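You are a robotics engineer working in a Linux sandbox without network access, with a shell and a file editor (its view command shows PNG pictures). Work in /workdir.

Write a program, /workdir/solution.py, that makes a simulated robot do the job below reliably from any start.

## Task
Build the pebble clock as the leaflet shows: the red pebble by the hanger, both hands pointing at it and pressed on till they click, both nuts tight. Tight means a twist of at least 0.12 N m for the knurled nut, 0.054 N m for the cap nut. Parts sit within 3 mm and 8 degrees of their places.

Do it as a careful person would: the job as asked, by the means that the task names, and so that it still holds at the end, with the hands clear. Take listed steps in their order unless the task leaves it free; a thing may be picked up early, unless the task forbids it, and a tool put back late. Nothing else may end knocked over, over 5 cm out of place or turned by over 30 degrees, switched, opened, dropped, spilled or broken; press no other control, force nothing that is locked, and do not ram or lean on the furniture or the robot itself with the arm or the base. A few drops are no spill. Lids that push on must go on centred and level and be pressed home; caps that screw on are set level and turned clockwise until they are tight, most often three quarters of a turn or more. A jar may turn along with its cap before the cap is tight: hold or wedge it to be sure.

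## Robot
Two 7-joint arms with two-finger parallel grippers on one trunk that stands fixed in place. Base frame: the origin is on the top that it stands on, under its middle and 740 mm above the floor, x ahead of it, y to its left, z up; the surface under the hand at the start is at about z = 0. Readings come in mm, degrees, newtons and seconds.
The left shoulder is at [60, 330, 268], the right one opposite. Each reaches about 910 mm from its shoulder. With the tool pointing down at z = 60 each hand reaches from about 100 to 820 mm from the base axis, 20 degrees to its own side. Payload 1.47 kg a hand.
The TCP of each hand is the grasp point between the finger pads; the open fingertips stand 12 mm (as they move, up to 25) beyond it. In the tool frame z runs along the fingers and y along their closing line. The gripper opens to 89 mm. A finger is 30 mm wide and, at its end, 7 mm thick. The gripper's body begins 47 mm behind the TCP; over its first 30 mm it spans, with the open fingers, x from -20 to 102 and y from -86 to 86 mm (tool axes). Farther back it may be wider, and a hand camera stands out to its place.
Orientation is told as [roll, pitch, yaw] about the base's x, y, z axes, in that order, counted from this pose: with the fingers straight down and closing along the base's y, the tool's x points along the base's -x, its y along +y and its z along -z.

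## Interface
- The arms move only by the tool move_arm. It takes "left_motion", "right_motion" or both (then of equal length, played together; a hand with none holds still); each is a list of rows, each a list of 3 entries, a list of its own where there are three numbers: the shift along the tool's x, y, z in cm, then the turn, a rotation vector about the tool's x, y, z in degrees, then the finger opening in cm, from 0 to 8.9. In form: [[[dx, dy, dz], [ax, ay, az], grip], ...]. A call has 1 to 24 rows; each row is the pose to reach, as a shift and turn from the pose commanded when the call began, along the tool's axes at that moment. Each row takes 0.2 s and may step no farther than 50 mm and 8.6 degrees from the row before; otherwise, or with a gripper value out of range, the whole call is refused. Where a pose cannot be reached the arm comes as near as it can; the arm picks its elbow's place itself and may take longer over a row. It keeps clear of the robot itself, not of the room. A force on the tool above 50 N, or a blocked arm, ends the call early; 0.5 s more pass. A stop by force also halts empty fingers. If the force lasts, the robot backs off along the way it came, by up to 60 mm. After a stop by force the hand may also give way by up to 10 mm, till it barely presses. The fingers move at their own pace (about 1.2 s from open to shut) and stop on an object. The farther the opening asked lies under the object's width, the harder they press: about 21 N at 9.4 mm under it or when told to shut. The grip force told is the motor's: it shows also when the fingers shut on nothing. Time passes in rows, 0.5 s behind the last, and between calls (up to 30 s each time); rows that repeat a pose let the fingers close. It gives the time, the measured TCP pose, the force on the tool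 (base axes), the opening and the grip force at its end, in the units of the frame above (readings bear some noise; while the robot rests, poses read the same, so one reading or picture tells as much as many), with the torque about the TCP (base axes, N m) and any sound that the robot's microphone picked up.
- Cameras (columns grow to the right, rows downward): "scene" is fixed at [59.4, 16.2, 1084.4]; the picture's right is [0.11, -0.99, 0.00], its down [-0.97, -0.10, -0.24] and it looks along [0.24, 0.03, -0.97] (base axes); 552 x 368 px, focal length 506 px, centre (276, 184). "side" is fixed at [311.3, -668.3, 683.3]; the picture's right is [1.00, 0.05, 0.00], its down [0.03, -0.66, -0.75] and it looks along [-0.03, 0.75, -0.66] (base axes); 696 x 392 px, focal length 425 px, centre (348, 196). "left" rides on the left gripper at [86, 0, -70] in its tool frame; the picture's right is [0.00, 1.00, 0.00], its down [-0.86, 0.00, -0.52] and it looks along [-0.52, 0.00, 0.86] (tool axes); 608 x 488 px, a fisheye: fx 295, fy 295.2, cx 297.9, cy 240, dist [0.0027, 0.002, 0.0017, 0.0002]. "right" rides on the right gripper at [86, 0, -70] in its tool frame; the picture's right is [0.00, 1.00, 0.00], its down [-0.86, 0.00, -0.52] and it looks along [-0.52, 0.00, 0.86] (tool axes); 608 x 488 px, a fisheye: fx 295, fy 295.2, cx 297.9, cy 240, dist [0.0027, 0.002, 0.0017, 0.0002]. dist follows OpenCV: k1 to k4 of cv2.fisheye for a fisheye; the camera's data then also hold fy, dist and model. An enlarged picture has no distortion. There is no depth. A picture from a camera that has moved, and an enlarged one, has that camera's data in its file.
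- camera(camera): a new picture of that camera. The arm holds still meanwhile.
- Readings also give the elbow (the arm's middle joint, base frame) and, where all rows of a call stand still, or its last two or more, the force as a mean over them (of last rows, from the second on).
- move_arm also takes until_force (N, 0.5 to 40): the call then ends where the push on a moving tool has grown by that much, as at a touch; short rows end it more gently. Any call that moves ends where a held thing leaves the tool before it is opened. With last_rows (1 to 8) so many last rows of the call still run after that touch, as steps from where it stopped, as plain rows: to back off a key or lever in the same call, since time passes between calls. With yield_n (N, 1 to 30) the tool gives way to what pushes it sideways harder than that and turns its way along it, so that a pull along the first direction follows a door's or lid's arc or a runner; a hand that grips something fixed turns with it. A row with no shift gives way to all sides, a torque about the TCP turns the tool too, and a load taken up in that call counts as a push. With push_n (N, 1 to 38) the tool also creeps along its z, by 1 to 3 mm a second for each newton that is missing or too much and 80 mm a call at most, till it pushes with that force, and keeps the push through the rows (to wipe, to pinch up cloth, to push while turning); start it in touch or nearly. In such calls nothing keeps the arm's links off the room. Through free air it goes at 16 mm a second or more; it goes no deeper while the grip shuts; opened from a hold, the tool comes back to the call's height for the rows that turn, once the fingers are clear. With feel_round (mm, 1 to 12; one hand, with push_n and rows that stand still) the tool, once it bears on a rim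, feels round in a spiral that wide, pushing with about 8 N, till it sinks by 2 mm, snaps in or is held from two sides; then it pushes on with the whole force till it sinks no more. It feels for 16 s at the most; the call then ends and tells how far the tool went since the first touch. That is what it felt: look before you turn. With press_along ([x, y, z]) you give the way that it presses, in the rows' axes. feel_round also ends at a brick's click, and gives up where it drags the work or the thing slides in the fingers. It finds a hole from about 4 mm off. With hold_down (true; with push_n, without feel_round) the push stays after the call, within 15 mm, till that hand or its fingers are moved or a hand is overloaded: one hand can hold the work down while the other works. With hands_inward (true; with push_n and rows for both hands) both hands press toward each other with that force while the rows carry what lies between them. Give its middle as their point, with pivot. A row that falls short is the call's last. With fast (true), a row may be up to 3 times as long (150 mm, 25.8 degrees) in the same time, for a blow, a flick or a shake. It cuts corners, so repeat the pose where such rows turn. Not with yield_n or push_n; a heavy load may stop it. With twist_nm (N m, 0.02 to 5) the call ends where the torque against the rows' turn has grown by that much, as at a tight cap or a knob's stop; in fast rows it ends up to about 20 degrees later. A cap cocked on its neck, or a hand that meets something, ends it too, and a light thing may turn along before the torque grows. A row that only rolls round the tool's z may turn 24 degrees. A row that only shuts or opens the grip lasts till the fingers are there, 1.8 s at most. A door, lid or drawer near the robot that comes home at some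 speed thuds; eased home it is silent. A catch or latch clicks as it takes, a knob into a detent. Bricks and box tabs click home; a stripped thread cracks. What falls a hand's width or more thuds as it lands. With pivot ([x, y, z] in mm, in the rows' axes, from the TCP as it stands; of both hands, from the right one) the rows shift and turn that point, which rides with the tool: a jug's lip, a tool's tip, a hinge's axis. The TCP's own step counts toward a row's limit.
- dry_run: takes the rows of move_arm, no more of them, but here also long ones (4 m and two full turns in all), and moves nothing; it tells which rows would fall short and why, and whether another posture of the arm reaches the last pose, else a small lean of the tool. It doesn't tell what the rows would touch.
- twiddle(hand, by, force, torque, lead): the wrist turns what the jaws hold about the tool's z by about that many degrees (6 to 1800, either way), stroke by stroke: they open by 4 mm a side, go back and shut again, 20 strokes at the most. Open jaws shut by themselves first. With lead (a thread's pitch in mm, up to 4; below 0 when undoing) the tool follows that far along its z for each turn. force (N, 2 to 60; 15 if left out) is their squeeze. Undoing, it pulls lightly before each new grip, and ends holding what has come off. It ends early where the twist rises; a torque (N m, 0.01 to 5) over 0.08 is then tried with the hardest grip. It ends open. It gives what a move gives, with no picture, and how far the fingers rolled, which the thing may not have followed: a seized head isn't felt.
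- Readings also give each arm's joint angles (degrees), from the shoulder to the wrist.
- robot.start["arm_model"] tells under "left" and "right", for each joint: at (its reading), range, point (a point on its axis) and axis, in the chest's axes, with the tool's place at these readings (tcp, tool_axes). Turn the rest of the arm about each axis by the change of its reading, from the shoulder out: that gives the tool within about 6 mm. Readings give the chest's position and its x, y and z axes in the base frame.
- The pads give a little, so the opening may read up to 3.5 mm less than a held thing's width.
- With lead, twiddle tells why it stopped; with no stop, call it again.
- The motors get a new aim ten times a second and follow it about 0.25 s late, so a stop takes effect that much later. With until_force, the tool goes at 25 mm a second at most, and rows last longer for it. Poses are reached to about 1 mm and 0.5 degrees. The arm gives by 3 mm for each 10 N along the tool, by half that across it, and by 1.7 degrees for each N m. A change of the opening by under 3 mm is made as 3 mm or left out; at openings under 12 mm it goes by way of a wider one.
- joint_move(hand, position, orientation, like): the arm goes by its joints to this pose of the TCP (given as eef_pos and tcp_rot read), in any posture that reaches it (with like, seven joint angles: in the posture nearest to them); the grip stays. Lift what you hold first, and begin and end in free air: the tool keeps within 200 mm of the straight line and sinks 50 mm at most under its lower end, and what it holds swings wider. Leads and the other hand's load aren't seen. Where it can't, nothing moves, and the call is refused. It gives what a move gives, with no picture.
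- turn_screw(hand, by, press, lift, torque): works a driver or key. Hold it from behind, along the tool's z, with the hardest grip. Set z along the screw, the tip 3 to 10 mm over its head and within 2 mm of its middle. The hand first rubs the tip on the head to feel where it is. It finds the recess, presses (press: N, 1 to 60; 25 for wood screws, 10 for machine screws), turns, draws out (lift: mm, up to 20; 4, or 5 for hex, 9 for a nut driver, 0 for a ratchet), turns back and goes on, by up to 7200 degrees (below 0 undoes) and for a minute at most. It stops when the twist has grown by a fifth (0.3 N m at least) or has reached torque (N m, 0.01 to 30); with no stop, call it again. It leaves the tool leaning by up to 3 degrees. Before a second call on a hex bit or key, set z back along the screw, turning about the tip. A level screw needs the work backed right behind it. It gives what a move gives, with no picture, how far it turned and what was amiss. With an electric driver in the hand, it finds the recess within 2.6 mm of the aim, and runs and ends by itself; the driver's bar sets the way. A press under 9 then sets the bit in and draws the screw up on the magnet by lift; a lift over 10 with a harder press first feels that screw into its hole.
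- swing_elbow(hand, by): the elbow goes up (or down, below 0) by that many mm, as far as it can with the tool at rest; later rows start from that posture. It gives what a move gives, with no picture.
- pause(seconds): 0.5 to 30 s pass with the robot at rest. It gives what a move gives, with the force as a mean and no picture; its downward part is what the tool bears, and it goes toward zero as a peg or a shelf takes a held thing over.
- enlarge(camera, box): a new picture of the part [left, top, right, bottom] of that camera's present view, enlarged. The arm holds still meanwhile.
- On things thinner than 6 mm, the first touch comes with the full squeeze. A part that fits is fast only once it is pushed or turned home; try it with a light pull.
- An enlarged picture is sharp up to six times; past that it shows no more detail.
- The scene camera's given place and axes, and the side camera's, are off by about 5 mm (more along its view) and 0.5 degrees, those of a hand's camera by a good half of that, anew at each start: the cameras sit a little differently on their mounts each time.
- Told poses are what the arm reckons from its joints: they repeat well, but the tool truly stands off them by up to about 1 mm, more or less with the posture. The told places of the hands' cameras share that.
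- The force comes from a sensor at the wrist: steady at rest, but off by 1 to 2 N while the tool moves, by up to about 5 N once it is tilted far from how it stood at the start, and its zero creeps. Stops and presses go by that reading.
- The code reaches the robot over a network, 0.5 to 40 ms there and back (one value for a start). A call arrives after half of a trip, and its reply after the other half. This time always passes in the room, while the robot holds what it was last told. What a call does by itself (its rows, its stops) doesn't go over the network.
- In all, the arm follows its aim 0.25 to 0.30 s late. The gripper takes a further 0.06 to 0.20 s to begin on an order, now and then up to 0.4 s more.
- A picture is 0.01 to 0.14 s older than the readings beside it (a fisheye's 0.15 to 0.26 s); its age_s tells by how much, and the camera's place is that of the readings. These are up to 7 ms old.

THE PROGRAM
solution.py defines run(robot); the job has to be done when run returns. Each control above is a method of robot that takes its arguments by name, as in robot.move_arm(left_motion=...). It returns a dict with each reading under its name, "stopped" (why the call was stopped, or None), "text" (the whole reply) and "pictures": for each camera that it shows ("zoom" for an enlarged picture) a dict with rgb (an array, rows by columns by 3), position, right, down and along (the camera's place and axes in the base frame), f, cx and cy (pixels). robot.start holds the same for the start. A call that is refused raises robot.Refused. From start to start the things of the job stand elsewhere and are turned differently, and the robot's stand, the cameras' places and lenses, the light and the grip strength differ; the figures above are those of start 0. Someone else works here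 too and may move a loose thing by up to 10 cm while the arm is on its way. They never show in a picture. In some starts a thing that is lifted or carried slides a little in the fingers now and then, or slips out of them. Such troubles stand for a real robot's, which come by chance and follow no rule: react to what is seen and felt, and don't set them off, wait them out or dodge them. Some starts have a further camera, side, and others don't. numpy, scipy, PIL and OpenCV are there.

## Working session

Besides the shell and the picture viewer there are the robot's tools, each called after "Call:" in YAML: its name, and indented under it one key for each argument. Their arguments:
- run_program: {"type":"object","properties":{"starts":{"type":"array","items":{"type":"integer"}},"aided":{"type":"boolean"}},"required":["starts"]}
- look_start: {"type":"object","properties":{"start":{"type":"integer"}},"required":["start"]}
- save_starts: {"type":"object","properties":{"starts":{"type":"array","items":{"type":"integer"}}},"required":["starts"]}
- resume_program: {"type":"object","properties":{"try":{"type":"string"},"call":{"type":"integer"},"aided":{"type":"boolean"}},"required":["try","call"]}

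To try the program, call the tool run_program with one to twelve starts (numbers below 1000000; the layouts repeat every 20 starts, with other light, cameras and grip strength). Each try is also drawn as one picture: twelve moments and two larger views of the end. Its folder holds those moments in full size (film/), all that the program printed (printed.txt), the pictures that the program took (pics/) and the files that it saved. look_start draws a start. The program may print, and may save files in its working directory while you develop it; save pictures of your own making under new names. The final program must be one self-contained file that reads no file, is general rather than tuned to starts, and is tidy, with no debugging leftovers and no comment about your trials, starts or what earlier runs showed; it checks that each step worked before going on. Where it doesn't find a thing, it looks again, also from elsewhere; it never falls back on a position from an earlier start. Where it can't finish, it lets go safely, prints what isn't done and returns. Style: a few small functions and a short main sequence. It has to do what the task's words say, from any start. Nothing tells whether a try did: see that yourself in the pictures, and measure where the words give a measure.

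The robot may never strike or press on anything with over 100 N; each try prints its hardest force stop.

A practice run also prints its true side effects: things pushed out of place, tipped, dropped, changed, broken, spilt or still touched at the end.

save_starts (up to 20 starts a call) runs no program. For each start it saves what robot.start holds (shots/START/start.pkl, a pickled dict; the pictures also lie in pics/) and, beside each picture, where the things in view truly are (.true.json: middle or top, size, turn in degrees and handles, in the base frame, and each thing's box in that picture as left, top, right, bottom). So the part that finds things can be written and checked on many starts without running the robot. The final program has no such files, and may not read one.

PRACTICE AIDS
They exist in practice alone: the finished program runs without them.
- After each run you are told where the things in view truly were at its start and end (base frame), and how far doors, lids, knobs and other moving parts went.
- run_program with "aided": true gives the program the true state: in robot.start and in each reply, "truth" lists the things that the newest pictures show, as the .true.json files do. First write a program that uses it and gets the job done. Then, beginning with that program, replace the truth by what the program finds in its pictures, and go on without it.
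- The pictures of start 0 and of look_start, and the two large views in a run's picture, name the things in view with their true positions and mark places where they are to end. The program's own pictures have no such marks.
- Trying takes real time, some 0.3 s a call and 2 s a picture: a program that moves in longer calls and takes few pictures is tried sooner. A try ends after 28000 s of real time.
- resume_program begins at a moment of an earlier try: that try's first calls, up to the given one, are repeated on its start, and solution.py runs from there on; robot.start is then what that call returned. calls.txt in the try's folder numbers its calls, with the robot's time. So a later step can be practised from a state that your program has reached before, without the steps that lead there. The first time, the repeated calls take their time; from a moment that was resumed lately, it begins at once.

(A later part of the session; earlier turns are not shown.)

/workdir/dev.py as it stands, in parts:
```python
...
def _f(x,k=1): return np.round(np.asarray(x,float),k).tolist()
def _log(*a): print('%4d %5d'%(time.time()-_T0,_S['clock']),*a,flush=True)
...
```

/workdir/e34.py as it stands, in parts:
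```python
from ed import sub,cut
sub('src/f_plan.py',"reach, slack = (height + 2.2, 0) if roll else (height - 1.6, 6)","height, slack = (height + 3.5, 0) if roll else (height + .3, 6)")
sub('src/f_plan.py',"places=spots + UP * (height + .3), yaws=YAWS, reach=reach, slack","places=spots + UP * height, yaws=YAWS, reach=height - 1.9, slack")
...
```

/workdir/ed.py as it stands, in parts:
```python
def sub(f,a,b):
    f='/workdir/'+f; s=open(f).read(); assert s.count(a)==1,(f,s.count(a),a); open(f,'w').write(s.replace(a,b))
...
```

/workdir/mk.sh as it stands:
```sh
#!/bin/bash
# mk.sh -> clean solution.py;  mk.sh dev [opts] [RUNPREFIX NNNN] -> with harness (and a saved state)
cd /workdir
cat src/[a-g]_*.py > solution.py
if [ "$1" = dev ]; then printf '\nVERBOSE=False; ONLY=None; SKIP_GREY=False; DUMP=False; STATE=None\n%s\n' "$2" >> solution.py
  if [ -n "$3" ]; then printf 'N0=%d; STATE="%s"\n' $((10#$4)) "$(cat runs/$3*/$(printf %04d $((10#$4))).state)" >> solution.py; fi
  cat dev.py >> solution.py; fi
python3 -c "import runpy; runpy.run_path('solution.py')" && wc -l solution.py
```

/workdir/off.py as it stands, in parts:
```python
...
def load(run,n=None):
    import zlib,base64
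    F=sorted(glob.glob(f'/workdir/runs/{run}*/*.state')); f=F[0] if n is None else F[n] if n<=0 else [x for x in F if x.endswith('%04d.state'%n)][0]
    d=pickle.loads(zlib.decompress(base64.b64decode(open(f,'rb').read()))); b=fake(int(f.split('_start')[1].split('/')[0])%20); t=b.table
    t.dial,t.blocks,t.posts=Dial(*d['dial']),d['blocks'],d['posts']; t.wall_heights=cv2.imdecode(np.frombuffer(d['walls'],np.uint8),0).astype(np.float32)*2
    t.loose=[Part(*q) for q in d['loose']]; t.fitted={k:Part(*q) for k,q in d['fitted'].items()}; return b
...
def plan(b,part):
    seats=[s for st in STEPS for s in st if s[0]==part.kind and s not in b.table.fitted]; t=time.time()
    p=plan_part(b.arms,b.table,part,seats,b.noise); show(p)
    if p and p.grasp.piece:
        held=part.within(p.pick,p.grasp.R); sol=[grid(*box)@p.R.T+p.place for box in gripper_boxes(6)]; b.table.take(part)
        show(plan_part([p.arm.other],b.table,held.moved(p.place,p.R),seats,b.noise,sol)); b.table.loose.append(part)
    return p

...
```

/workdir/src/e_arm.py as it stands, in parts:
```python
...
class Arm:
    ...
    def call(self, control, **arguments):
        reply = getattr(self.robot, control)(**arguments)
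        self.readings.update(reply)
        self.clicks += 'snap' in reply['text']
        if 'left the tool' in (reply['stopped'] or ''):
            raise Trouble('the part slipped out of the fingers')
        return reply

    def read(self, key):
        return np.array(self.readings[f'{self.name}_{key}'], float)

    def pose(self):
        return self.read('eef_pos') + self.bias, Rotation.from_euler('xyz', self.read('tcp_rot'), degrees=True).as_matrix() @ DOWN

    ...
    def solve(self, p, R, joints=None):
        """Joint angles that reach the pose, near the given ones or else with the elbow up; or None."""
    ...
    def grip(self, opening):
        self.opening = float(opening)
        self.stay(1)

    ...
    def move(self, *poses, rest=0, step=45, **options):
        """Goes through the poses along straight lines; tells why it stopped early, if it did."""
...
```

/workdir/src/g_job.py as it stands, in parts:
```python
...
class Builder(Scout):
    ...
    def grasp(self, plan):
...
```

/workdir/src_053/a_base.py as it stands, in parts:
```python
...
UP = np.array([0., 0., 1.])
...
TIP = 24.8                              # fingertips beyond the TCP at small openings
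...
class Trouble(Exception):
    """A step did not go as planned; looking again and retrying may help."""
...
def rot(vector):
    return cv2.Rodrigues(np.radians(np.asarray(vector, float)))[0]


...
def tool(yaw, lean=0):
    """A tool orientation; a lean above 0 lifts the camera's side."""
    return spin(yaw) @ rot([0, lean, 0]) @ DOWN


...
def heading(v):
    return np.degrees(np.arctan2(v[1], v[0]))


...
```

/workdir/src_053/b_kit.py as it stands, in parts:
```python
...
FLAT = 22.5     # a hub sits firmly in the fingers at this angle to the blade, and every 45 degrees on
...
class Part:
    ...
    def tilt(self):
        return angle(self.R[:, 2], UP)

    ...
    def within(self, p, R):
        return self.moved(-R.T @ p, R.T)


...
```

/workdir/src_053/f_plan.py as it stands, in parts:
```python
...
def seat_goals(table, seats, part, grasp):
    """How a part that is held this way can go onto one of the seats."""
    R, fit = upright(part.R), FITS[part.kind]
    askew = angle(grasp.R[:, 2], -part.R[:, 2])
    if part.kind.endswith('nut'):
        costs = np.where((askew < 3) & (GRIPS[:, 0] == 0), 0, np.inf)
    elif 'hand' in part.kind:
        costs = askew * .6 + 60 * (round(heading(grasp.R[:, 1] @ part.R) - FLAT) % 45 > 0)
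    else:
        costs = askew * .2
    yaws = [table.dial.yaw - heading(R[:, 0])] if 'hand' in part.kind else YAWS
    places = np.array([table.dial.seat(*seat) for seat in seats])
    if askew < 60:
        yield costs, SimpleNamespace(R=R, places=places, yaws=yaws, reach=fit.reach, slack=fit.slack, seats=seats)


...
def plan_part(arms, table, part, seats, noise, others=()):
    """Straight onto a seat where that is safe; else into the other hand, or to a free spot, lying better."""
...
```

```bash
cd /workdir && cat > t50.py <<'E'
import sys
from off import *
import off,zlib,base64
def states(run):
    for d in sorted(glob.glob(f'runs/{run}_start*')):
        L=open(d+'/log.txt').read().split('\n')
        for i,l in enumerate(L):
            if 'PLAN hour' in l or 'PLAN minute' in l:
                n=int([x for x in L[:i] if ' state ' in x][-1].split()[-1]); yield d[5:],n,'hour hand' if 'hour' in l else 'minute hand'
for run,n,kind in states('046'):
    try: b=load(run,n)
    except Exception as e: print(run,e); continue
    part=[q for q in b.table.loose if q.kind==kind][0]
    for a in b.arms: a.readings[a.name+'_joint angles']=a.solve(np.array([260,560*a.side,300.]),tool(-135+45*a.side))
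    seats=[(kind,0.,0.)]; p=plan_part(b.arms,b.table,part,seats,b.noise)
    print(run[4:],kind[:3],'t%.0f'%part.tilt(),p and (p.arm.name[0],'seat' if p.seat else 'rest','lean',p.grasp.lean,'blade %.2f'%(part.R[:,0]@p.grasp.R[:,0]),'dep %.1f'%(TIP-part.within(p.pick,p.grasp.R).p[2])),COST[:]); COST.clear()
E
python3 t50.py > /tmp/a.txt; cat > e37.py <<'E'
from ed import *
sub('src/f_plan.py','''        costs = askew * .6 + 60 * (round(heading(grasp.R[:, 1] @ part.R) - FLAT) % 45 > 0)
''','''        unseen = part.R[:, 0] @ grasp.R[:, 0] < 0       # the blade points away from the camera
        costs = askew * .6 + 8 * unseen + 60 * (round(heading(grasp.R[:, 1] @ part.R) - FLAT) % 45 > 0)
''')
E
python3 e37.py; python3 t50.py > /tmp/b.txt; paste -d'|' /tmp/a.txt <(cut -d' ' -f4- /tmp/b.txt) | tr -d "'(),"
```

```text
start60 hou t0 l seat lean 0 blade 0.38 dep 1.2 [33.8]|l seat lean 0 blade 0.38 dep 1.2 [33.8]
start60 min t26 r rest lean -35 blade 0.46 dep 2.0 [192.9 68.3]|r rest lean -35 blade 0.46 dep 2.0 [192.9 68.3]
start60 min t0 r seat lean 0 blade 0.92 dep 1.2 [31.3]|r seat lean 0 blade 0.92 dep 1.2 [31.3]
start61 hou t0 l seat lean -10 blade -0.91 dep 2.0 [34.3]|r seat lean -10 blade 0.91 dep 1.2 [42.2]
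start61 min t0 r seat lean -20 blade -0.87 dep 2.0 [46.1]|r seat lean -20 blade -0.87 dep 2.0 [54.1]
start63 hou t0 l seat lean 0 blade 0.92 dep 1.2 [33.1]|l seat lean 0 blade 0.92 dep 1.2 [33.1]
start63 min t0 r seat lean -20 blade 0.87 dep 2.0 [59.3]|r seat lean -20 blade 0.87 dep 2.0 [59.3]
start65 hou t0 l seat lean 0 blade 0.92 dep 1.2 [32.4]|l seat lean 0 blade 0.92 dep 1.2 [32.4]
start65 hou t1 l seat lean 10 blade 0.91 dep 2.0 [34.7]|l seat lean 10 blade 0.91 dep 2.0 [34.7]
start65 min t0 r seat lean -28 blade -0.82 dep 2.0 [61.4]|r seat lean -28 blade 0.82 dep 2.0 [67.1]
start69 hou t15 l seat lean 15 blade -0.92 dep 2.0 [33.5]|r seat lean -15 blade 0.92 dep 2.0 [33.5]
start69 min t0 r seat lean -10 blade 0.91 dep 1.2 [52.7]|r seat lean -10 blade 0.91 dep 1.2 [52.7]
start70 hou t90 r rest lean -20 blade 0.97 dep -2.6 [inf 60.3]|r rest lean -20 blade 0.97 dep -2.6 [inf 60.3]
start70 hou t0 r seat lean 10 blade 0.91 dep 2.0 [31.4]|r seat lean 10 blade 0.91 dep 2.0 [31.4]
start70 min t0 r seat lean -28 blade 0.82 dep 2.0 [57.2]|r seat lean -28 blade 0.82 dep 2.0 [57.2]
start72 hou t0 r seat lean 0 blade -0.38 dep 1.2 [40.8]|r seat lean 0 blade 0.38 dep 1.2 [40.8]
start72 min t0 r seat lean 10 blade 0.91 dep 2.0 [34.5]|r seat lean 10 blade 0.91 dep 2.0 [34.5]
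start74 hou t0 l seat lean 0 blade 0.92 dep 3.2 [30.9]|l seat lean 0 blade 0.92 dep 3.2 [30.9]
start74 min t0 r seat lean -20 blade -0.87 dep 2.0 [60.4]|r seat lean 20 blade 0.87 dep 2.0 [60.4]
start76 hou t0 l seat lean 10 blade 0.91 dep 2.0 [32.9]|l seat lean 10 blade 0.91 dep 2.0 [32.9]
start76 min t11 r seat lean -35 blade -0.85 dep 2.0 [65.1]|r seat lean -20 blade 0.79 dep 2.0 [71.3 48.2]
start76 min t0 r seat lean -20 blade -0.87 dep 2.0 [43.2]|r seat lean -20 blade -0.87 dep 2.0 [51.2]
start77 hou t0 r seat lean -20 blade -0.87 dep 2.0 [50.2]|r seat lean -20 blade -0.87 dep 2.0 [58.2]
start77 min t0 r seat lean -28 blade 0.82 dep 2.0 [52.0]|r seat lean -28 blade 0.82 dep 2.0 [52.0]
start79 hou t26 l seat lean 0 blade 0.83 dep 2.0 [60.7]|l seat lean 0 blade 0.83 dep 2.0 [60.7]
start79 min t0 r seat lean -10 blade -0.91 dep 2.0 [47.2]|r seat lean 0 blade 0.38 dep 1.2 [49.6]
start99 hou t26 l seat lean 0 blade 0.83 dep 2.0 [61.1]|l seat lean 0 blade 0.83 dep 2.0 [61.1]
start99 min t0 r seat lean -10 blade -0.91 dep 2.0 [47.5]|r seat lean 10 blade 0.38 dep 1.2 [49.3]
```

```bash
cd /workdir && python3 - <<'E'
import glob,re
for d in sorted(glob.glob('runs/0[3-5]*_start*')):
    try: L=open(d+'/log.txt').read().split('\n')
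    except: continue
    head=''
    for i,l in enumerate(L):
        if 'PLAN' in l: head=re.sub(r'.*PLAN','',l)[:40]
        if 'Looking' in l and ('slipped' in l or 'not in the fingers' in l):
            print(d[5:],head,'|',l[15:60],'|',re.sub(r'^ *\d+ +\d+ +','',L[i-1])[:80], '|', [x for x in L if x.startswith(('The clock','Not done'))][:1] and [x for x in L if x.startswith(('The clock','Not done'))][0][:20])
E
cat runs/047*/printed.txt | sort | uniq -c | sort -rn | head
```

```text
036_start2  knurle [239.3, -209.1, 18.3] t0 h-150 l | the part slipped out of the fingers | #194 l 12 {} [239.9, -76.4, 99.5] [-0.0, 0.0, 119.0] F [-0.1, 0.1, -0.7] g10.4/0 | Not done: grey pebbl
036_start2  knurle [242.1, -146.4, 12.4] t0 h20 r y | the knurled nut is not in the fingers | #230 r 1 {} [241.8, -146.4, 35.0] [0.0, -0.0, 120.0] F [-0.2, -1.0, 0.5] g10.1/0 | Not done: grey pebbl
036_start2  grey p [216.5, 366.5, 28.9] t0 h85 l ya | the part slipped out of the fingers | #559 l 14 {} [272.0, 287.2, 113.0] [-0.0, -35.0, -171.0] F [-0.7, 0.2, -0.5] g12 | Not done: grey pebbl
036_start2  grey p [240.5, 292.6, 29.3] t86 h65 l y | the part slipped out of the fingers | #602 l 14 {} [349.2, 331.7, 107.2] [-0.0, 4.0, -149.0] F [0.0, 0.4, -0.8] g9.5/0 | Not done: grey pebbl
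036_start2  grey p [215.7, 310.6, 29.3] t0 h-156 l  | the part slipped out of the fingers | #693 l 2 {'until_force': 6} [218.6, 308.6, 65.2] [0.0, -35.0, 147.0] F [-0.8, 0. | Not done: grey pebbl
036_start2  grey p [213.2, 311.1, 29.1] t0 h-169 l  | the part slipped out of the fingers | #785 l 2 {'until_force': 6} [215.7, 309.0, 63.8] [0.0, -35.0, 132.0] F [-0.7, 0. | Not done: grey pebbl
036_start2  grey p [210.8, 312.1, 29.0] t0 h178 l y | the part slipped out of the fingers | #843 l 5 {'push_n': 8, 'feel_round': 2.5} [247.6, 102.2, 77.0] [-0.0, -36.0, 165 | Not done: grey pebbl
036_start2  grey p [237.7, 109.2, 44.7] t65 h117 l  | the grey pebble is not in the fingers | #883 l 1 {} [250.5, 103.9, 73.2] [-0.0, -0.0, 162.0] F [-0.3, 2.4, 6.4] g15.7/17 | Not done: grey pebbl
036_start3  knurle [281.4, -225.6, 18.9] t0 h86 r y | the part slipped out of the fingers | #192 r 14 {} [324.2, -137.0, 99.6] [-0.0, 0.0, -29.0] F [-0.1, 0.3, -0.3] g9.6/0 | Not done: knurled nu
039_start0  black  [517.6, -288.5, 10.3] t175 h-156 | the black pebble is not in the fingers | #372 r 1 {} [517.7, -292.8, 49.9] [-5.0, 38.0, -114.0] F [0.9, 1.6, 2.2] g0.0/17 | Not done: minute han
039_start7  black  [412.5, -209.8, 19.6] t0 h97 r y | the black pebble is not in the fingers | #447 r 1 {} [412.3, -209.8, 37.5] [0.0, -10.0, -12.0] F [-0.8, 0.7, 0.2] g15.2/0 | Not done: grey pebbl
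042_start1  black  [446.5, -220.0, 9.1] t176 h7 r y | the part slipped out of the fingers | #558 r 1 {} [444.4, -224.7, 49.2] [6.0, 38.0, -79.0] F [-0.8, -0.1, -0.1] g6.1/2 | The clock is built.
042_start13  hour h [114.9, -114.9, 5.0] t0 h-116 l  | the part slipped out of the fingers | #628 l 3 {'until_force': 6} [110.6, -118.2, 102.3] [0.0, -10.0, -138.0] F [-0.3, | The clock is built.
042_start2  grey p [271.2, 253.7, 29.3] t0 h128 r y | the part slipped out of the fingers | #436 r 1 {} [270.3, 254.2, 46.8] [-0.0, 0.0, 175.0] F [-0.5, -0.6, 0.3] g20.9/22 | The clock is built.
042_start2  grey p [215.8, 310.3, 29.1] t0 h-156 l  | the part slipped out of the fingers | #613 l 1 {} [215.5, 310.7, 52.0] [0.0, -28.0, 146.0] F [-0.4, 0.6, 0.8] g21.6/23 | The clock is built.
045_start42  hour h [555.3, -281.6, 7.7] t91 h134 r  | the part slipped out of the fingers | #1032 r 3 {'until_force': 6} [557.5, -280.2, 105.4] [1.0, -0.0, 133.0] F [0.6, - | The clock is built.
045_start42  hour h [520.9, -351.3, 4.6] t0 h164 r y | the part slipped out of the fingers | #1083 r 6 {} [415.7, -306.1, 119.7] [0.0, 0.0, -84.0] F [0.5, -0.9, 0.4] g14.0/2 | The clock is built.
046_start74  grey p [265.0, 309.1, 28.5] t0 h-156 l  | the part slipped out of the fingers | #428 l 1 {} [261.6, 310.7, 50.7] [0.0, -20.0, 156.0] F [0.7, -0.5, 0.2] g21.1/25 | The clock is built.
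046_start74  cap nu [267.4, -264.2, 12.9] t0 h-96 l  | the cap nut is not in the fingers | #803 l 1 {} [269.0, -264.0, 36.5] [0.0, 0.0, -174.0] F [-0.8, -0.8, -0.1] g3.6/0 | The clock is built.
046_start76  minute [258.1, -378.2, 5.9] t11 h103 r  | the minute hand is not in the fingers | #706 r 1 {} [258.9, -380.4, 31.7] [3.0, -35.0, 78.0] F [0.5, -0.1, 0.1] g5.1/0 [ | The clock is built.
046_start99  knurle [505.7, 389.4, 4.4] t0 h109 l ya | the knurled nut is not in the fingers | #321 l 1 {} [505.8, 389.0, 27.6] [0.0, 0.0, 48.0] F [0.4, 0.8, 0.0] g10.0/0 [z4. | The clock is built.
     12 The clock is built.
      2 Looking again: the knurled nut is no longer where it was
      2 Looking again: the hour hand is no longer where it was
      2 Looking again: the black pebble is not in the fingers
      2 Looking again: the black pebble is no longer where it was
      1 Looking again: the hanger is not in view
      1 Looking again: the cap nut is not in the fingers
```

```bash
cd /workdir && cat >> dev.py <<'E'
_lift=Builder.lift
def _drop(b,plan):
    _lift(b,plan); k=plan.part.kind
    if k in globals().get('DROP',()) and not _S.get('dropped'+k):
        _S['dropped'+k]=True; arm=plan.arm; g=np.random.default_rng(_S['n']+int(1000*b.table.dial.p[0])); p,R=arm.pose()
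        q=p+(b.table.dial.p-p)*[1,1,0]*g.uniform(0,1)+UP*15+g.normal(0,10,3)*[1,1,0]
        arm.move((p+UP*15,R),(q,R@rot([0,-g.choice([0,25,50]),0])),rest=1); _log('DROP',k,_f(q,0)); arm.grip(40); arm.call('pause',seconds=2)
        raise Trouble('dropped on purpose')
Builder.lift=_drop
E
./mk.sh dev "ONLY=lambda s:'pebble' not in s[0]; SKIP_GREY=True; STOP=25; DROP=('knurled nut','cap nut')"
```

```text
1819 solution.py
```

Call:
run_program:
  starts: [60,61,63,64,65,66,67,68,69,72,73,78]
  aided: true

```text
start 60: the program ran to its end; ended at 1454 s after 706 calls; force stops 0; side effects: none; picture: runs/056_start60/film.png
truly, at the start (base frame, mm): clock dial middle [315.0, 71.0, 33.0], turned -95.0 degrees; pegged pebble middle [360.0, -212.0, 24.0], turned -168.0 degrees; pegged pebble middle [264.0, 366.0, 23.0], turned 85.0 degrees; pegged pebble middle [264.0, 310.0, 23.0], turned -155.0 degrees; pegged pebble middle [300.0, -285.0, 17.0], turned 76.0 degrees; pegged pebble middle [264.0, 254.0, 23.0], turned 43.0 degrees; pegged pebble middle [320.0, 366.0, 23.0], turned -129.0 degrees; pegged pebble middle [402.0, -136.0, 14.0], turned -154.0 degrees; pegged pebble middle [320.0, 310.0, 23.0], turned -136.0 degrees; pegged pebble middle [320.0, 254.0, 23.0], turned 129.0 degrees; pegged pebble middle [399.0, -284.0, 24.0], turned -113.0 degrees; pegged pebble middle [376.0, 366.0, 23.0], turned 177.0 degrees; pegged pebble middle [376.0, 310.0, 23.0], turned -177.0 degrees; knurled nut middle [300.0, -203.0, 18.0], turned 74.0 degrees; hour hand middle [229.0, -96.0, 5.0], turned -125.0 degrees; minute hand middle [214.0, -297.0, 15.0], turned -55.0 degrees
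truly, at the end (base frame, mm): clock dial middle [313.0, 69.0, 33.0], turned -95.0 degrees; pegged pebble middle [359.0, -212.0, 24.0], turned -168.0 degrees; pegged pebble middle [264.0, 366.0, 23.0], turned 85.0 degrees; pegged pebble middle [264.0, 310.0, 23.0], turned -155.0 degrees; pegged pebble middle [300.0, -286.0, 17.0], turned 77.0 degrees; pegged pebble middle [264.0, 254.0, 23.0], turned 43.0 degrees; pegged pebble middle [320.0, 366.0, 23.0], turned -129.0 degrees; pegged pebble middle [402.0, -136.0, 14.0], turned -154.0 degrees; pegged pebble middle [320.0, 310.0, 23.0], turned -136.0 degrees; pegged pebble middle [320.0, 254.0, 23.0], turned 129.0 degrees; pegged pebble middle [398.0, -284.0, 24.0], turned -113.0 degrees; pegged pebble middle [376.0, 366.0, 23.0], turned 177.0 degrees; pegged pebble middle [376.0, 310.0, 23.0], turned -177.0 degrees; knurled nut middle [299.0, 70.0, 38.0], turned 85.0 degrees; hour hand middle [314.0, 69.0, 48.0], turned -94.0 degrees; minute hand middle [322.0, 68.0, 57.0], turned -95.0 degrees
dropped on purpose x2
Not done: red pebble, grey pebble, grey pebble, black pebble, grey pebble, grey pebble, black pebble, grey peb x1
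1290  1454 end

start 61: the program ran to its end; ended at 1847 s after 745 calls; force stops 0; side effects: none; picture: runs/056_start61/film.png
truly, at the start (base frame, mm): clock dial middle [228.0, 94.0, 33.0], turned 70.0 degrees; pegged pebble middle [311.0, -72.0, 14.0], turned -39.0 degrees; pegged pebble middle [214.0, 416.0, 23.0], turned 85.0 degrees; pegged pebble middle [214.0, 360.0, 23.0], turned -155.0 degrees; pegged pebble middle [299.0, -210.0, 24.0], turned 14.0 degrees; pegged pebble middle [214.0, 304.0, 23.0], turned 43.0 degrees; pegged pebble middle [270.0, 416.0, 23.0], turned -129.0 degrees; pegged pebble middle [393.0, -159.0, 14.0], turned 136.0 degrees; pegged pebble middle [270.0, 360.0, 23.0], turned -136.0 degrees; pegged pebble middle [270.0, 304.0, 23.0], turned 129.0 degrees; pegged pebble middle [405.0, -235.0, 14.0], turned 7.0 degrees; pegged pebble middle [326.0, 416.0, 23.0], turned 177.0 degrees; pegged pebble middle [326.0, 360.0, 23.0], turned -177.0 degrees; knurled nut middle [240.0, -158.0, 18.0], turned 90.0 degrees; hour hand middle [228.0, -106.0, 13.0], turned -26.0 degrees; minute hand middle [228.0, -322.0, 5.0], turned 127.0 degrees
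truly, at the end (base frame, mm): clock dial middle [227.0, 93.0, 33.0], turned 70.0 degrees; pegged pebble middle [311.0, -72.0, 14.0], turned -39.0 degrees; pegged pebble middle [214.0, 416.0, 23.0], turned 85.0 degrees; pegged pebble middle [214.0, 360.0, 23.0], turned -155.0 degrees; pegged pebble middle [299.0, -210.0, 24.0], turned 14.0 degrees; pegged pebble middle [214.0, 304.0, 23.0], turned 43.0 degrees; pegged pebble middle [270.0, 416.0, 23.0], turned -129.0 degrees; pegged pebble middle [393.0, -159.0, 14.0], turned 136.0 degrees; pegged pebble middle [270.0, 360.0, 23.0], turned -136.0 degrees; pegged pebble middle [270.0, 304.0, 23.0], turned 129.0 degrees; pegged pebble middle [405.0, -235.0, 14.0], turned 7.0 degrees; pegged pebble middle [326.0, 416.0, 23.0], turned 177.0 degrees; pegged pebble middle [326.0, 360.0, 23.0], turned -177.0 degrees; knurled nut middle [240.0, 88.0, 38.0], turned 153.0 degrees; hour hand middle [226.0, 94.0, 48.0], turned 68.0 degrees; minute hand middle [219.0, 96.0, 57.0], turned 70.0 degrees
dropped on purpose x2
the part slipped out of the fingers x1
Not done: red pebble, grey pebble, grey pebble, black pebble, grey pebble, grey pebble, black pebble, grey peb x1
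1575  1847 end

start 63: the program ran to its end; ended at 1191 s after 601 calls; force stops 0; side effects: none; picture: runs/056_start63/film.png
truly, at the start (base frame, mm): clock dial middle [341.0, 68.0, 33.0], turned -95.0 degrees; pegged pebble middle [341.0, -223.0, 24.0], turned -157.0 degrees; pegged pebble middle [264.0, 366.0, 23.0], turned 85.0 degrees; pegged pebble middle [264.0, 310.0, 23.0], turned -155.0 degrees; pegged pebble middle [336.0, -282.0, 24.0], turned 9.0 degrees; pegged pebble middle [264.0, 254.0, 23.0], turned 43.0 degrees; pegged pebble middle [320.0, 366.0, 23.0], turned -129.0 degrees; pegged pebble middle [417.0, -111.0, 14.0], turned 42.0 degrees; pegged pebble middle [320.0, 310.0, 23.0], turned -136.0 degrees; pegged pebble middle [320.0, 254.0, 23.0], turned 129.0 degrees; pegged pebble middle [480.0, -230.0, 14.0], turned 42.0 degrees; pegged pebble middle [376.0, 366.0, 23.0], turned 177.0 degrees; pegged pebble middle [376.0, 310.0, 23.0], turned -177.0 degrees; knurled nut middle [281.0, -226.0, 18.0], turned 86.0 degrees; hour hand middle [227.0, -155.0, 13.0], turned -60.0 degrees; minute hand middle [244.0, -332.0, 13.0], turned -96.0 degrees
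truly, at the end (base frame, mm): clock dial middle [339.0, 67.0, 33.0], turned -95.0 degrees; pegged pebble middle [341.0, -223.0, 24.0], turned -157.0 degrees; pegged pebble middle [264.0, 366.0, 23.0], turned 85.0 degrees; pegged pebble middle [264.0, 310.0, 23.0], turned -155.0 degrees; pegged pebble middle [336.0, -282.0, 24.0], turned 9.0 degrees; pegged pebble middle [264.0, 254.0, 23.0], turned 43.0 degrees; pegged pebble middle [320.0, 366.0, 23.0], turned -129.0 degrees; pegged pebble middle [417.0, -111.0, 14.0], turned 42.0 degrees; pegged pebble middle [320.0, 310.0, 23.0], turned -136.0 degrees; pegged pebble middle [320.0, 254.0, 23.0], turned 129.0 degrees; pegged pebble middle [480.0, -230.0, 14.0], turned 42.0 degrees; pegged pebble middle [376.0, 366.0, 23.0], turned 177.0 degrees; pegged pebble middle [376.0, 310.0, 23.0], turned -177.0 degrees; knurled nut middle [325.0, 68.0, 38.0], turned 89.0 degrees; hour hand middle [340.0, 67.0, 48.0], turned -94.0 degrees; minute hand middle [348.0, 67.0, 57.0], turned -94.0 degrees
dropped on purpose x2
Not done: red pebble, grey pebble, grey pebble, black pebble, grey pebble, grey pebble, black pebble, grey peb x1
1149  1191 end

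start 64: the program ran to its end; ended at 2340 s after 875 calls; force stops 0; side effects: none; picture: runs/056_start64/film.png
truly, at the start (base frame, mm): clock dial middle [306.0, 75.0, 33.0], turned -90.0 degrees; pegged pebble middle [349.0, -200.0, 24.0], turned -152.0 degrees; pegged pebble middle [265.0, 365.0, 23.0], turned 84.0 degrees; pegged pebble middle [263.0, 309.0, 23.0], turned -157.0 degrees; pegged pebble middle [349.0, -260.0, 24.0], turned 14.0 degrees; pegged pebble middle [262.0, 253.0, 23.0], turned 41.0 degrees; pegged pebble middle [321.0, 363.0, 23.0], turned -131.0 degrees; pegged pebble middle [425.0, -62.0, 10.0], turned -48.0 degrees; pegged pebble middle [319.0, 307.0, 23.0], turned -138.0 degrees; pegged pebble middle [318.0, 251.0, 23.0], turned 127.0 degrees; pegged pebble middle [476.0, -228.0, 14.0], turned -66.0 degrees; pegged pebble middle [377.0, 362.0, 23.0], turned 175.0 degrees; pegged pebble middle [375.0, 306.0, 23.0], turned -179.0 degrees; knurled nut middle [290.0, -208.0, 18.0], turned 90.0 degrees; hour hand middle [300.0, -94.0, 5.0], turned 85.0 degrees; minute hand middle [205.0, -355.0, 5.0], turned 95.0 degrees
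truly, at the end (base frame, mm): clock dial middle [306.0, 74.0, 33.0], turned -90.0 degrees; pegged pebble middle [349.0, -200.0, 24.0], turned -152.0 degrees; pegged pebble middle [265.0, 365.0, 23.0], turned 84.0 degrees; pegged pebble middle [263.0, 309.0, 23.0], turned -157.0 degrees; pegged pebble middle [349.0, -260.0, 24.0], turned 14.0 degrees; pegged pebble middle [262.0, 253.0, 23.0], turned 41.0 degrees; pegged pebble middle [321.0, 363.0, 23.0], turned -131.0 degrees; pegged pebble middle [425.0, -62.0, 10.0], turned -48.0 degrees; pegged pebble middle [319.0, 307.0, 23.0], turned -138.0 degrees; pegged pebble middle [318.0, 251.0, 23.0], turned 127.0 degrees; pegged pebble middle [476.0, -228.0, 14.0], turned -66.0 degrees; pegged pebble middle [377.0, 362.0, 23.0], turned 175.0 degrees; pegged pebble middle [375.0, 306.0, 23.0], turned -179.0 degrees; knurled nut middle [292.0, 73.0, 38.0], turned -140.0 degrees; hour hand middle [307.0, 74.0, 48.0], turned -89.0 degrees; minute hand middle [315.0, 73.0, 57.0], turned -90.0 degrees
dropped on purpose x2
the knurled nut is no longer where it was x1
the part slipped out of the fingers x1
Not done: red pebble, grey pebble, grey pebble, black pebble, grey pebble, grey pebble, black pebble, grey peb x1
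1928  2340 end

start 65: the program ran to its end; ended at 1206 s after 588 calls; force stops 0; side effects: none; picture: runs/056_start65/film.png
truly, at the start (base frame, mm): clock dial middle [326.0, 55.0, 33.0], turned -85.0 degrees; pegged pebble middle [349.0, -200.0, 24.0], turned -152.0 degrees; pegged pebble middle [264.0, 366.0, 23.0], turned 85.0 degrees; pegged pebble middle [264.0, 310.0, 23.0], turned -155.0 degrees; pegged pebble middle [349.0, -260.0, 24.0], turned 14.0 degrees; pegged pebble middle [264.0, 254.0, 23.0], turned 43.0 degrees; pegged pebble middle [320.0, 366.0, 23.0], turned -129.0 degrees; pegged pebble middle [444.0, -192.0, 14.0], turned -139.0 degrees; pegged pebble middle [320.0, 310.0, 23.0], turned -136.0 degrees; pegged pebble middle [320.0, 254.0, 23.0], turned 129.0 degrees; pegged pebble middle [496.0, -234.0, 14.0], turned -3.0 degrees; pegged pebble middle [376.0, 366.0, 23.0], turned 177.0 degrees; pegged pebble middle [376.0, 310.0, 23.0], turned -177.0 degrees; knurled nut middle [290.0, -208.0, 18.0], turned 90.0 degrees; hour hand middle [215.0, -104.0, 5.0], turned -80.0 degrees; minute hand middle [230.0, -367.0, 5.0], turned 173.0 degrees
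truly, at the end (base frame, mm): clock dial middle [326.0, 56.0, 33.0], turned -85.0 degrees; pegged pebble middle [349.0, -200.0, 24.0], turned -152.0 degrees; pegged pebble middle [264.0, 366.0, 23.0], turned 85.0 degrees; pegged pebble middle [264.0, 310.0, 23.0], turned -155.0 degrees; pegged pebble middle [349.0, -260.0, 24.0], turned 14.0 degrees; pegged pebble middle [264.0, 254.0, 23.0], turned 43.0 degrees; pegged pebble middle [320.0, 366.0, 23.0], turned -129.0 degrees; pegged pebble middle [444.0, -192.0, 14.0], turned -139.0 degrees; pegged pebble middle [320.0, 310.0, 23.0], turned -136.0 degrees; pegged pebble middle [320.0, 254.0, 23.0], turned 129.0 degrees; pegged pebble middle [496.0, -234.0, 14.0], turned -3.0 degrees; pegged pebble middle [376.0, 366.0, 23.0], turned 177.0 degrees; pegged pebble middle [376.0, 310.0, 23.0], turned -177.0 degrees; knurled nut middle [311.0, 55.0, 38.0], turned 116.0 degrees; hour hand middle [327.0, 56.0, 48.0], turned -85.0 degrees; minute hand middle [335.0, 57.0, 57.0], turned -86.0 degrees
dropped on purpose x2
Not done: red pebble, grey pebble, grey pebble, black pebble, grey pebble, grey pebble, black pebble, grey peb x1
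1095  1206 end

start 66: the program ran to its end; ended at 1049 s after 511 calls; force stops 0; side effects: none; picture: runs/056_start66/film.png
truly, at the start (base frame, mm): clock dial middle [332.0, 36.0, 33.0], turned -100.0 degrees; pegged pebble middle [342.0, -208.0, 24.0], turned -141.0 degrees; pegged pebble middle [264.0, 366.0, 23.0], turned 85.0 degrees; pegged pebble middle [264.0, 310.0, 23.0], turned -155.0 degrees; pegged pebble middle [354.0, -266.0, 24.0], turned 26.0 degrees; pegged pebble middle [264.0, 254.0, 23.0], turned 43.0 degrees; pegged pebble middle [320.0, 366.0, 23.0], turned -129.0 degrees; pegged pebble middle [404.0, -138.0, 22.0], turned -125.0 degrees; pegged pebble middle [320.0, 310.0, 23.0], turned -136.0 degrees; pegged pebble middle [320.0, 254.0, 23.0], turned 129.0 degrees; pegged pebble middle [409.0, -255.0, 24.0], turned -86.0 degrees; pegged pebble middle [376.0, 366.0, 23.0], turned 177.0 degrees; pegged pebble middle [376.0, 310.0, 23.0], turned -177.0 degrees; knurled nut middle [285.0, -228.0, 18.0], turned 102.0 degrees; hour hand middle [103.0, -77.0, 5.0], turned 23.0 degrees; minute hand middle [202.0, -336.0, 9.0], turned 70.0 degrees
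truly, at the end (base frame, mm): clock dial middle [330.0, 35.0, 33.0], turned -100.0 degrees; pegged pebble middle [342.0, -208.0, 24.0], turned -141.0 degrees; pegged pebble middle [264.0, 366.0, 23.0], turned 85.0 degrees; pegged pebble middle [264.0, 310.0, 23.0], turned -155.0 degrees; pegged pebble middle [354.0, -266.0, 24.0], turned 26.0 degrees; pegged pebble middle [264.0, 254.0, 23.0], turned 43.0 degrees; pegged pebble middle [320.0, 366.0, 23.0], turned -129.0 degrees; pegged pebble middle [404.0, -138.0, 22.0], turned -125.0 degrees; pegged pebble middle [320.0, 310.0, 23.0], turned -136.0 degrees; pegged pebble middle [320.0, 254.0, 23.0], turned 129.0 degrees; pegged pebble middle [409.0, -255.0, 24.0], turned -86.0 degrees; pegged pebble middle [376.0, 366.0, 23.0], turned 177.0 degrees; pegged pebble middle [376.0, 310.0, 23.0], turned -177.0 degrees; knurled nut middle [316.0, 38.0, 38.0], turned 135.0 degrees; hour hand middle [331.0, 35.0, 48.0], turned -99.0 degrees; minute hand middle [339.0, 35.0, 57.0], turned -97.0 degrees
dropped on purpose x2
Not done: red pebble, grey pebble, grey pebble, black pebble, grey pebble, grey pebble, black pebble, grey peb x1
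1034  1048 end

start 67: the program ran to its end; ended at 1845 s after 922 calls; force stops 0; side effects: none; picture: runs/056_start67/film.png
truly, at the start (base frame, mm): clock dial middle [281.0, -6.0, 33.0], turned -10.0 degrees; pegged pebble middle [287.0, -149.0, 11.0], turned 21.0 degrees; pegged pebble middle [214.0, 316.0, 23.0], turned 85.0 degrees; pegged pebble middle [214.0, 260.0, 23.0], turned -155.0 degrees; pegged pebble middle [300.0, -310.0, 24.0], turned 14.0 degrees; pegged pebble middle [214.0, 204.0, 23.0], turned 43.0 degrees; pegged pebble middle [270.0, 316.0, 23.0], turned -129.0 degrees; pegged pebble middle [413.0, -211.0, 14.0], turned 98.0 degrees; pegged pebble middle [270.0, 260.0, 23.0], turned -136.0 degrees; pegged pebble middle [270.0, 204.0, 23.0], turned 129.0 degrees; pegged pebble middle [411.0, -320.0, 14.0], turned -143.0 degrees; pegged pebble middle [326.0, 316.0, 23.0], turned 177.0 degrees; pegged pebble middle [326.0, 260.0, 23.0], turned -177.0 degrees; knurled nut middle [240.0, -258.0, 18.0], turned 90.0 degrees; hour hand middle [169.0, -208.0, 13.0], turned -65.0 degrees; minute hand middle [62.0, -188.0, 5.0], turned -48.0 degrees
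truly, at the end (base frame, mm): clock dial middle [280.0, -7.0, 33.0], turned -10.0 degrees; pegged pebble middle [294.0, -160.0, 12.0], turned -14.0 degrees; pegged pebble middle [214.0, 316.0, 23.0], turned 85.0 degrees; pegged pebble middle [214.0, 260.0, 23.0], turned -155.0 degrees; pegged pebble middle [300.0, -310.0, 24.0], turned 14.0 degrees; pegged pebble middle [214.0, 204.0, 23.0], turned 43.0 degrees; pegged pebble middle [270.0, 316.0, 23.0], turned -129.0 degrees; pegged pebble middle [413.0, -211.0, 14.0], turned 98.0 degrees; pegged pebble middle [270.0, 260.0, 23.0], turned -136.0 degrees; pegged pebble middle [270.0, 204.0, 23.0], turned 129.0 degrees; pegged pebble middle [411.0, -320.0, 14.0], turned -143.0 degrees; pegged pebble middle [326.0, 316.0, 23.0], turned 177.0 degrees; pegged pebble middle [326.0, 260.0, 23.0], turned -177.0 degrees; knurled nut middle [277.0, -21.0, 38.0], turned 128.0 degrees; hour hand middle [280.0, -6.0, 48.0], turned -10.0 degrees; minute hand middle [281.0, 2.0, 57.0], turned -10.0 degrees
dropped on purpose x2
the minute hand is not in the fingers x1
the right arm has no free way x2
Not done: red pebble, grey pebble, grey pebble, black pebble, grey pebble, grey pebble, black pebble, grey peb x1
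1660  1845 end

start 68: the program ran to its end; ended at 830 s after 531 calls; force stops 0; side effects: none; picture: runs/056_start68/film.png
truly, at the start (base frame, mm): clock dial middle [336.0, 56.0, 33.0], turned -91.0 degrees; pegged pebble middle [334.0, -202.0, 24.0], turned -157.0 degrees; pegged pebble middle [264.0, 366.0, 23.0], turned 85.0 degrees; pegged pebble middle [264.0, 310.0, 23.0], turned -155.0 degrees; pegged pebble middle [329.0, -262.0, 24.0], turned 9.0 degrees; pegged pebble middle [264.0, 254.0, 23.0], turned 43.0 degrees; pegged pebble middle [320.0, 366.0, 23.0], turned -129.0 degrees; pegged pebble middle [474.0, -202.0, 14.0], turned 71.0 degrees; pegged pebble middle [320.0, 310.0, 23.0], turned -136.0 degrees; pegged pebble middle [320.0, 254.0, 23.0], turned 129.0 degrees; pegged pebble middle [505.0, -254.0, 14.0], turned -173.0 degrees; pegged pebble middle [376.0, 366.0, 23.0], turned 177.0 degrees; pegged pebble middle [376.0, 310.0, 23.0], turned -177.0 degrees; knurled nut middle [274.0, -205.0, 18.0], turned 85.0 degrees; hour hand middle [254.0, -121.0, 9.0], turned 42.0 degrees; minute hand middle [191.0, -333.0, 9.0], turned 135.0 degrees
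truly, at the end (base frame, mm): clock dial middle [336.0, 56.0, 33.0], turned -91.0 degrees; pegged pebble middle [334.0, -202.0, 24.0], turned -157.0 degrees; pegged pebble middle [264.0, 366.0, 23.0], turned 85.0 degrees; pegged pebble middle [264.0, 310.0, 23.0], turned -155.0 degrees; pegged pebble middle [329.0, -262.0, 24.0], turned 9.0 degrees; pegged pebble middle [264.0, 254.0, 23.0], turned 43.0 degrees; pegged pebble middle [320.0, 366.0, 23.0], turned -129.0 degrees; pegged pebble middle [474.0, -202.0, 14.0], turned 71.0 degrees; pegged pebble middle [320.0, 310.0, 23.0], turned -136.0 degrees; pegged pebble middle [320.0, 254.0, 23.0], turned 129.0 degrees; pegged pebble middle [505.0, -254.0, 14.0], turned -173.0 degrees; pegged pebble middle [376.0, 366.0, 23.0], turned 177.0 degrees; pegged pebble middle [376.0, 310.0, 23.0], turned -177.0 degrees; knurled nut middle [257.0, -65.0, 4.0], turned 74.0 degrees; hour hand middle [254.0, -121.0, 9.0], turned 42.0 degrees; minute hand middle [191.0, -333.0, 9.0], turned 135.0 degrees
dropped on purpose x1
a part is out of reach x8
Not done: knurled nut, red pebble, grey pebble, grey pebble, black pebble, grey pebble, grey pebble, black peb x1
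 860   829 end

start 69: the program ran to its end; ended at 2152 s after 1000 calls; force stops 0; side effects: none; picture: runs/056_start69/film.png
truly, at the start (base frame, mm): clock dial middle [341.0, 37.0, 33.0], turned -91.0 degrees; pegged pebble middle [349.0, -200.0, 24.0], turned -152.0 degrees; pegged pebble middle [264.0, 366.0, 23.0], turned 85.0 degrees; pegged pebble middle [264.0, 310.0, 23.0], turned -155.0 degrees; pegged pebble middle [349.0, -260.0, 24.0], turned 14.0 degrees; pegged pebble middle [264.0, 254.0, 23.0], turned 43.0 degrees; pegged pebble middle [320.0, 366.0, 23.0], turned -129.0 degrees; pegged pebble middle [421.0, -158.0, 22.0], turned 92.0 degrees; pegged pebble middle [320.0, 310.0, 23.0], turned -136.0 degrees; pegged pebble middle [320.0, 254.0, 23.0], turned 129.0 degrees; pegged pebble middle [457.0, -240.0, 14.0], turned 17.0 degrees; pegged pebble middle [376.0, 366.0, 23.0], turned 177.0 degrees; pegged pebble middle [376.0, 310.0, 23.0], turned -177.0 degrees; knurled nut middle [290.0, -208.0, 18.0], turned 90.0 degrees; hour hand middle [241.0, -125.0, 10.0], turned -17.0 degrees; minute hand middle [290.0, -396.0, 5.0], turned -93.0 degrees
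truly, at the end (base frame, mm): clock dial middle [340.0, 37.0, 33.0], turned -91.0 degrees; pegged pebble middle [349.0, -200.0, 24.0], turned -152.0 degrees; pegged pebble middle [264.0, 366.0, 23.0], turned 85.0 degrees; pegged pebble middle [264.0, 310.0, 23.0], turned -155.0 degrees; pegged pebble middle [349.0, -260.0, 24.0], turned 14.0 degrees; pegged pebble middle [264.0, 254.0, 23.0], turned 43.0 degrees; pegged pebble middle [320.0, 366.0, 23.0], turned -129.0 degrees; pegged pebble middle [420.0, -159.0, 22.0], turned 92.0 degrees; pegged pebble middle [320.0, 310.0, 23.0], turned -136.0 degrees; pegged pebble middle [320.0, 254.0, 23.0], turned 129.0 degrees; pegged pebble middle [457.0, -240.0, 14.0], turned 17.0 degrees; pegged pebble middle [376.0, 366.0, 23.0], turned 177.0 degrees; pegged pebble middle [376.0, 310.0, 23.0], turned -177.0 degrees; knurled nut middle [325.0, 37.0, 38.0], turned 127.0 degrees; hour hand middle [341.0, 37.0, 48.0], turned -90.0 degrees; minute hand middle [349.0, 37.0, 57.0], turned -91.0 degrees
dropped on purpose x2
1736  2152 end

start 72: the program ran to its end; ended at 2743 s after 885 calls; force stops 0; side effects: none; picture: runs/056_start72/film.png
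truly, at the start (base frame, mm): clock dial middle [307.0, 40.0, 33.0], turned -89.0 degrees; pegged pebble middle [349.0, -200.0, 24.0], turned -152.0 degrees; pegged pebble middle [264.0, 366.0, 23.0], turned 85.0 degrees; pegged pebble middle [264.0, 310.0, 23.0], turned -155.0 degrees; pegged pebble middle [349.0, -260.0, 24.0], turned 14.0 degrees; pegged pebble middle [264.0, 254.0, 23.0], turned 43.0 degrees; pegged pebble middle [320.0, 366.0, 23.0], turned -129.0 degrees; pegged pebble middle [398.0, -147.0, 22.0], turned -104.0 degrees; pegged pebble middle [320.0, 310.0, 23.0], turned -136.0 degrees; pegged pebble middle [320.0, 254.0, 23.0], turned 129.0 degrees; pegged pebble middle [454.0, -225.0, 14.0], turned -64.0 degrees; pegged pebble middle [376.0, 366.0, 23.0], turned 177.0 degrees; pegged pebble middle [376.0, 310.0, 23.0], turned -177.0 degrees; knurled nut middle [290.0, -208.0, 18.0], turned 90.0 degrees; hour hand middle [237.0, -116.0, 5.0], turned 69.0 degrees; minute hand middle [341.0, -368.0, 5.0], turned 157.0 degrees
truly, at the end (base frame, mm): clock dial middle [307.0, 40.0, 33.0], turned -89.0 degrees; pegged pebble middle [349.0, -200.0, 24.0], turned -152.0 degrees; pegged pebble middle [264.0, 366.0, 23.0], turned 85.0 degrees; pegged pebble middle [264.0, 310.0, 23.0], turned -155.0 degrees; pegged pebble middle [349.0, -260.0, 24.0], turned 14.0 degrees; pegged pebble middle [264.0, 254.0, 23.0], turned 43.0 degrees; pegged pebble middle [320.0, 366.0, 23.0], turned -129.0 degrees; pegged pebble middle [398.0, -147.0, 22.0], turned -104.0 degrees; pegged pebble middle [320.0, 310.0, 23.0], turned -136.0 degrees; pegged pebble middle [320.0, 254.0, 23.0], turned 129.0 degrees; pegged pebble middle [454.0, -225.0, 14.0],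 turned -64.0 degrees; pegged pebble middle [376.0, 366.0, 23.0], turned 177.0 degrees; pegged pebble middle [376.0, 310.0, 23.0], turned -177.0 degrees; knurled nut middle [292.0, 39.0, 38.0], turned -98.0 degrees; hour hand middle [307.0, 40.0, 48.0], turned -89.0 degrees; minute hand middle [315.0, 40.0, 57.0], turned -88.0 degrees
dropped on purpose x2
the knurled nut is no longer where it was x2
Not done: red pebble, grey pebble, grey pebble, black pebble, grey pebble, grey pebble, black pebble, grey peb x1
2148  2743 end

start 73: the program ran to its end; ended at 2997 s after 1234 calls; force stops 0; side effects: none; picture: runs/056_start73/film.png
truly, at the start (base frame, mm): clock dial middle [294.0, 50.0, 33.0], turned -87.0 degrees; pegged pebble middle [372.0, -209.0, 24.0], turned -147.0 degrees; pegged pebble middle [264.0, 366.0, 23.0], turned 85.0 degrees; pegged pebble middle [264.0, 310.0, 23.0], turned -155.0 degrees; pegged pebble middle [377.0, -269.0, 24.0], turned 19.0 degrees; pegged pebble middle [264.0, 254.0, 23.0], turned 43.0 degrees; pegged pebble middle [320.0, 366.0, 23.0], turned -129.0 degrees; pegged pebble middle [423.0, -110.0, 14.0], turned 2.0 degrees; pegged pebble middle [320.0, 310.0, 23.0], turned -136.0 degrees; pegged pebble middle [320.0, 254.0, 23.0], turned 129.0 degrees; pegged pebble middle [434.0, -263.0, 24.0], turned -92.0 degrees; pegged pebble middle [376.0, 366.0, 23.0], turned 177.0 degrees; pegged pebble middle [376.0, 310.0, 23.0], turned -177.0 degrees; knurled nut middle [313.0, -223.0, 18.0], turned 95.0 degrees; hour hand middle [108.0, -129.0, 5.0], turned 154.0 degrees; minute hand middle [175.0, -240.0, 5.0], turned 34.0 degrees
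truly, at the end (base frame, mm): clock dial middle [295.0, 51.0, 33.0], turned -87.0 degrees; pegged pebble middle [372.0, -209.0, 24.0], turned -147.0 degrees; pegged pebble middle [264.0, 366.0, 23.0], turned 85.0 degrees; pegged pebble middle [264.0, 310.0, 23.0], turned -155.0 degrees; pegged pebble middle [377.0, -269.0, 24.0], turned 19.0 degrees; pegged pebble middle [264.0, 254.0, 23.0], turned 43.0 degrees; pegged pebble middle [320.0, 366.0, 23.0], turned -129.0 degrees; pegged pebble middle [446.0, -59.0, 9.0], turned -30.0 degrees; pegged pebble middle [320.0, 310.0, 23.0], turned -136.0 degrees; pegged pebble middle [320.0, 254.0, 23.0], turned 129.0 degrees; pegged pebble middle [434.0, -263.0, 24.0], turned -92.0 degrees; pegged pebble middle [376.0, 366.0, 23.0], turned 177.0 degrees; pegged pebble middle [376.0, 310.0, 23.0], turned -177.0 degrees; knurled nut middle [281.0, 51.0, 38.0], turned 144.0 degrees; hour hand middle [296.0, 52.0, 48.0], turned -86.0 degrees; minute hand middle [304.0, 52.0, 57.0], turned -87.0 degrees
dropped on purpose x2
the knurled nut is no longer where it was x1
Not done: red pebble, grey pebble, grey pebble, black pebble, grey pebble, grey pebble, black pebble, grey peb x1
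2421  2996 end

start 78: the program ran to its end; ended at 1573 s after 800 calls; force stops 0; side effects: none; picture: runs/056_start78/film.png
truly, at the start (base frame, mm): clock dial middle [318.0, 14.0, 33.0], turned -90.0 degrees; pegged pebble middle [350.0, -250.0, 24.0], turned -152.0 degrees; pegged pebble middle [264.0, 316.0, 23.0], turned 85.0 degrees; pegged pebble middle [264.0, 260.0, 23.0], turned -155.0 degrees; pegged pebble middle [350.0, -310.0, 24.0], turned 14.0 degrees; pegged pebble middle [264.0, 204.0, 23.0], turned 43.0 degrees; pegged pebble middle [320.0, 316.0, 23.0], turned -129.0 degrees; pegged pebble middle [441.0, -190.0, 14.0], turned 98.0 degrees; pegged pebble middle [320.0, 260.0, 23.0], turned -136.0 degrees; pegged pebble middle [320.0, 204.0, 23.0], turned 129.0 degrees; pegged pebble middle [464.0, -299.0, 14.0], turned -172.0 degrees; pegged pebble middle [376.0, 316.0, 23.0], turned 177.0 degrees; pegged pebble middle [376.0, 260.0, 23.0], turned -177.0 degrees; knurled nut middle [290.0, -258.0, 18.0], turned 90.0 degrees; hour hand middle [161.0, -167.0, 5.0], turned -52.0 degrees; minute hand middle [252.0, -436.0, 5.0], turned 80.0 degrees
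truly, at the end (base frame, mm): clock dial middle [318.0, 14.0, 33.0], turned -90.0 degrees; pegged pebble middle [350.0, -250.0, 24.0], turned -152.0 degrees; pegged pebble middle [264.0, 316.0, 23.0], turned 85.0 degrees; pegged pebble middle [264.0, 260.0, 23.0], turned -155.0 degrees; pegged pebble middle [350.0, -310.0, 24.0], turned 14.0 degrees; pegged pebble middle [264.0, 204.0, 23.0], turned 43.0 degrees; pegged pebble middle [320.0, 316.0, 23.0], turned -129.0 degrees; pegged pebble middle [441.0, -190.0, 14.0], turned 98.0 degrees; pegged pebble middle [320.0, 260.0, 23.0], turned -136.0 degrees; pegged pebble middle [320.0, 204.0, 23.0], turned 129.0 degrees; pegged pebble middle [464.0, -299.0, 14.0], turned -172.0 degrees; pegged pebble middle [376.0, 316.0, 23.0], turned 177.0 degrees; pegged pebble middle [376.0, 260.0, 23.0], turned -177.0 degrees; knurled nut middle [303.0, 14.0, 38.0], turned 129.0 degrees; hour hand middle [318.0, 15.0, 48.0], turned -89.0 degrees; minute hand middle [326.0, 14.0, 57.0], turned -90.0 degrees
dropped on purpose x2
Not done: red pebble, grey pebble, grey pebble, black pebble, grey pebble, grey pebble, black pebble, grey peb x1
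1395  1572 end
```

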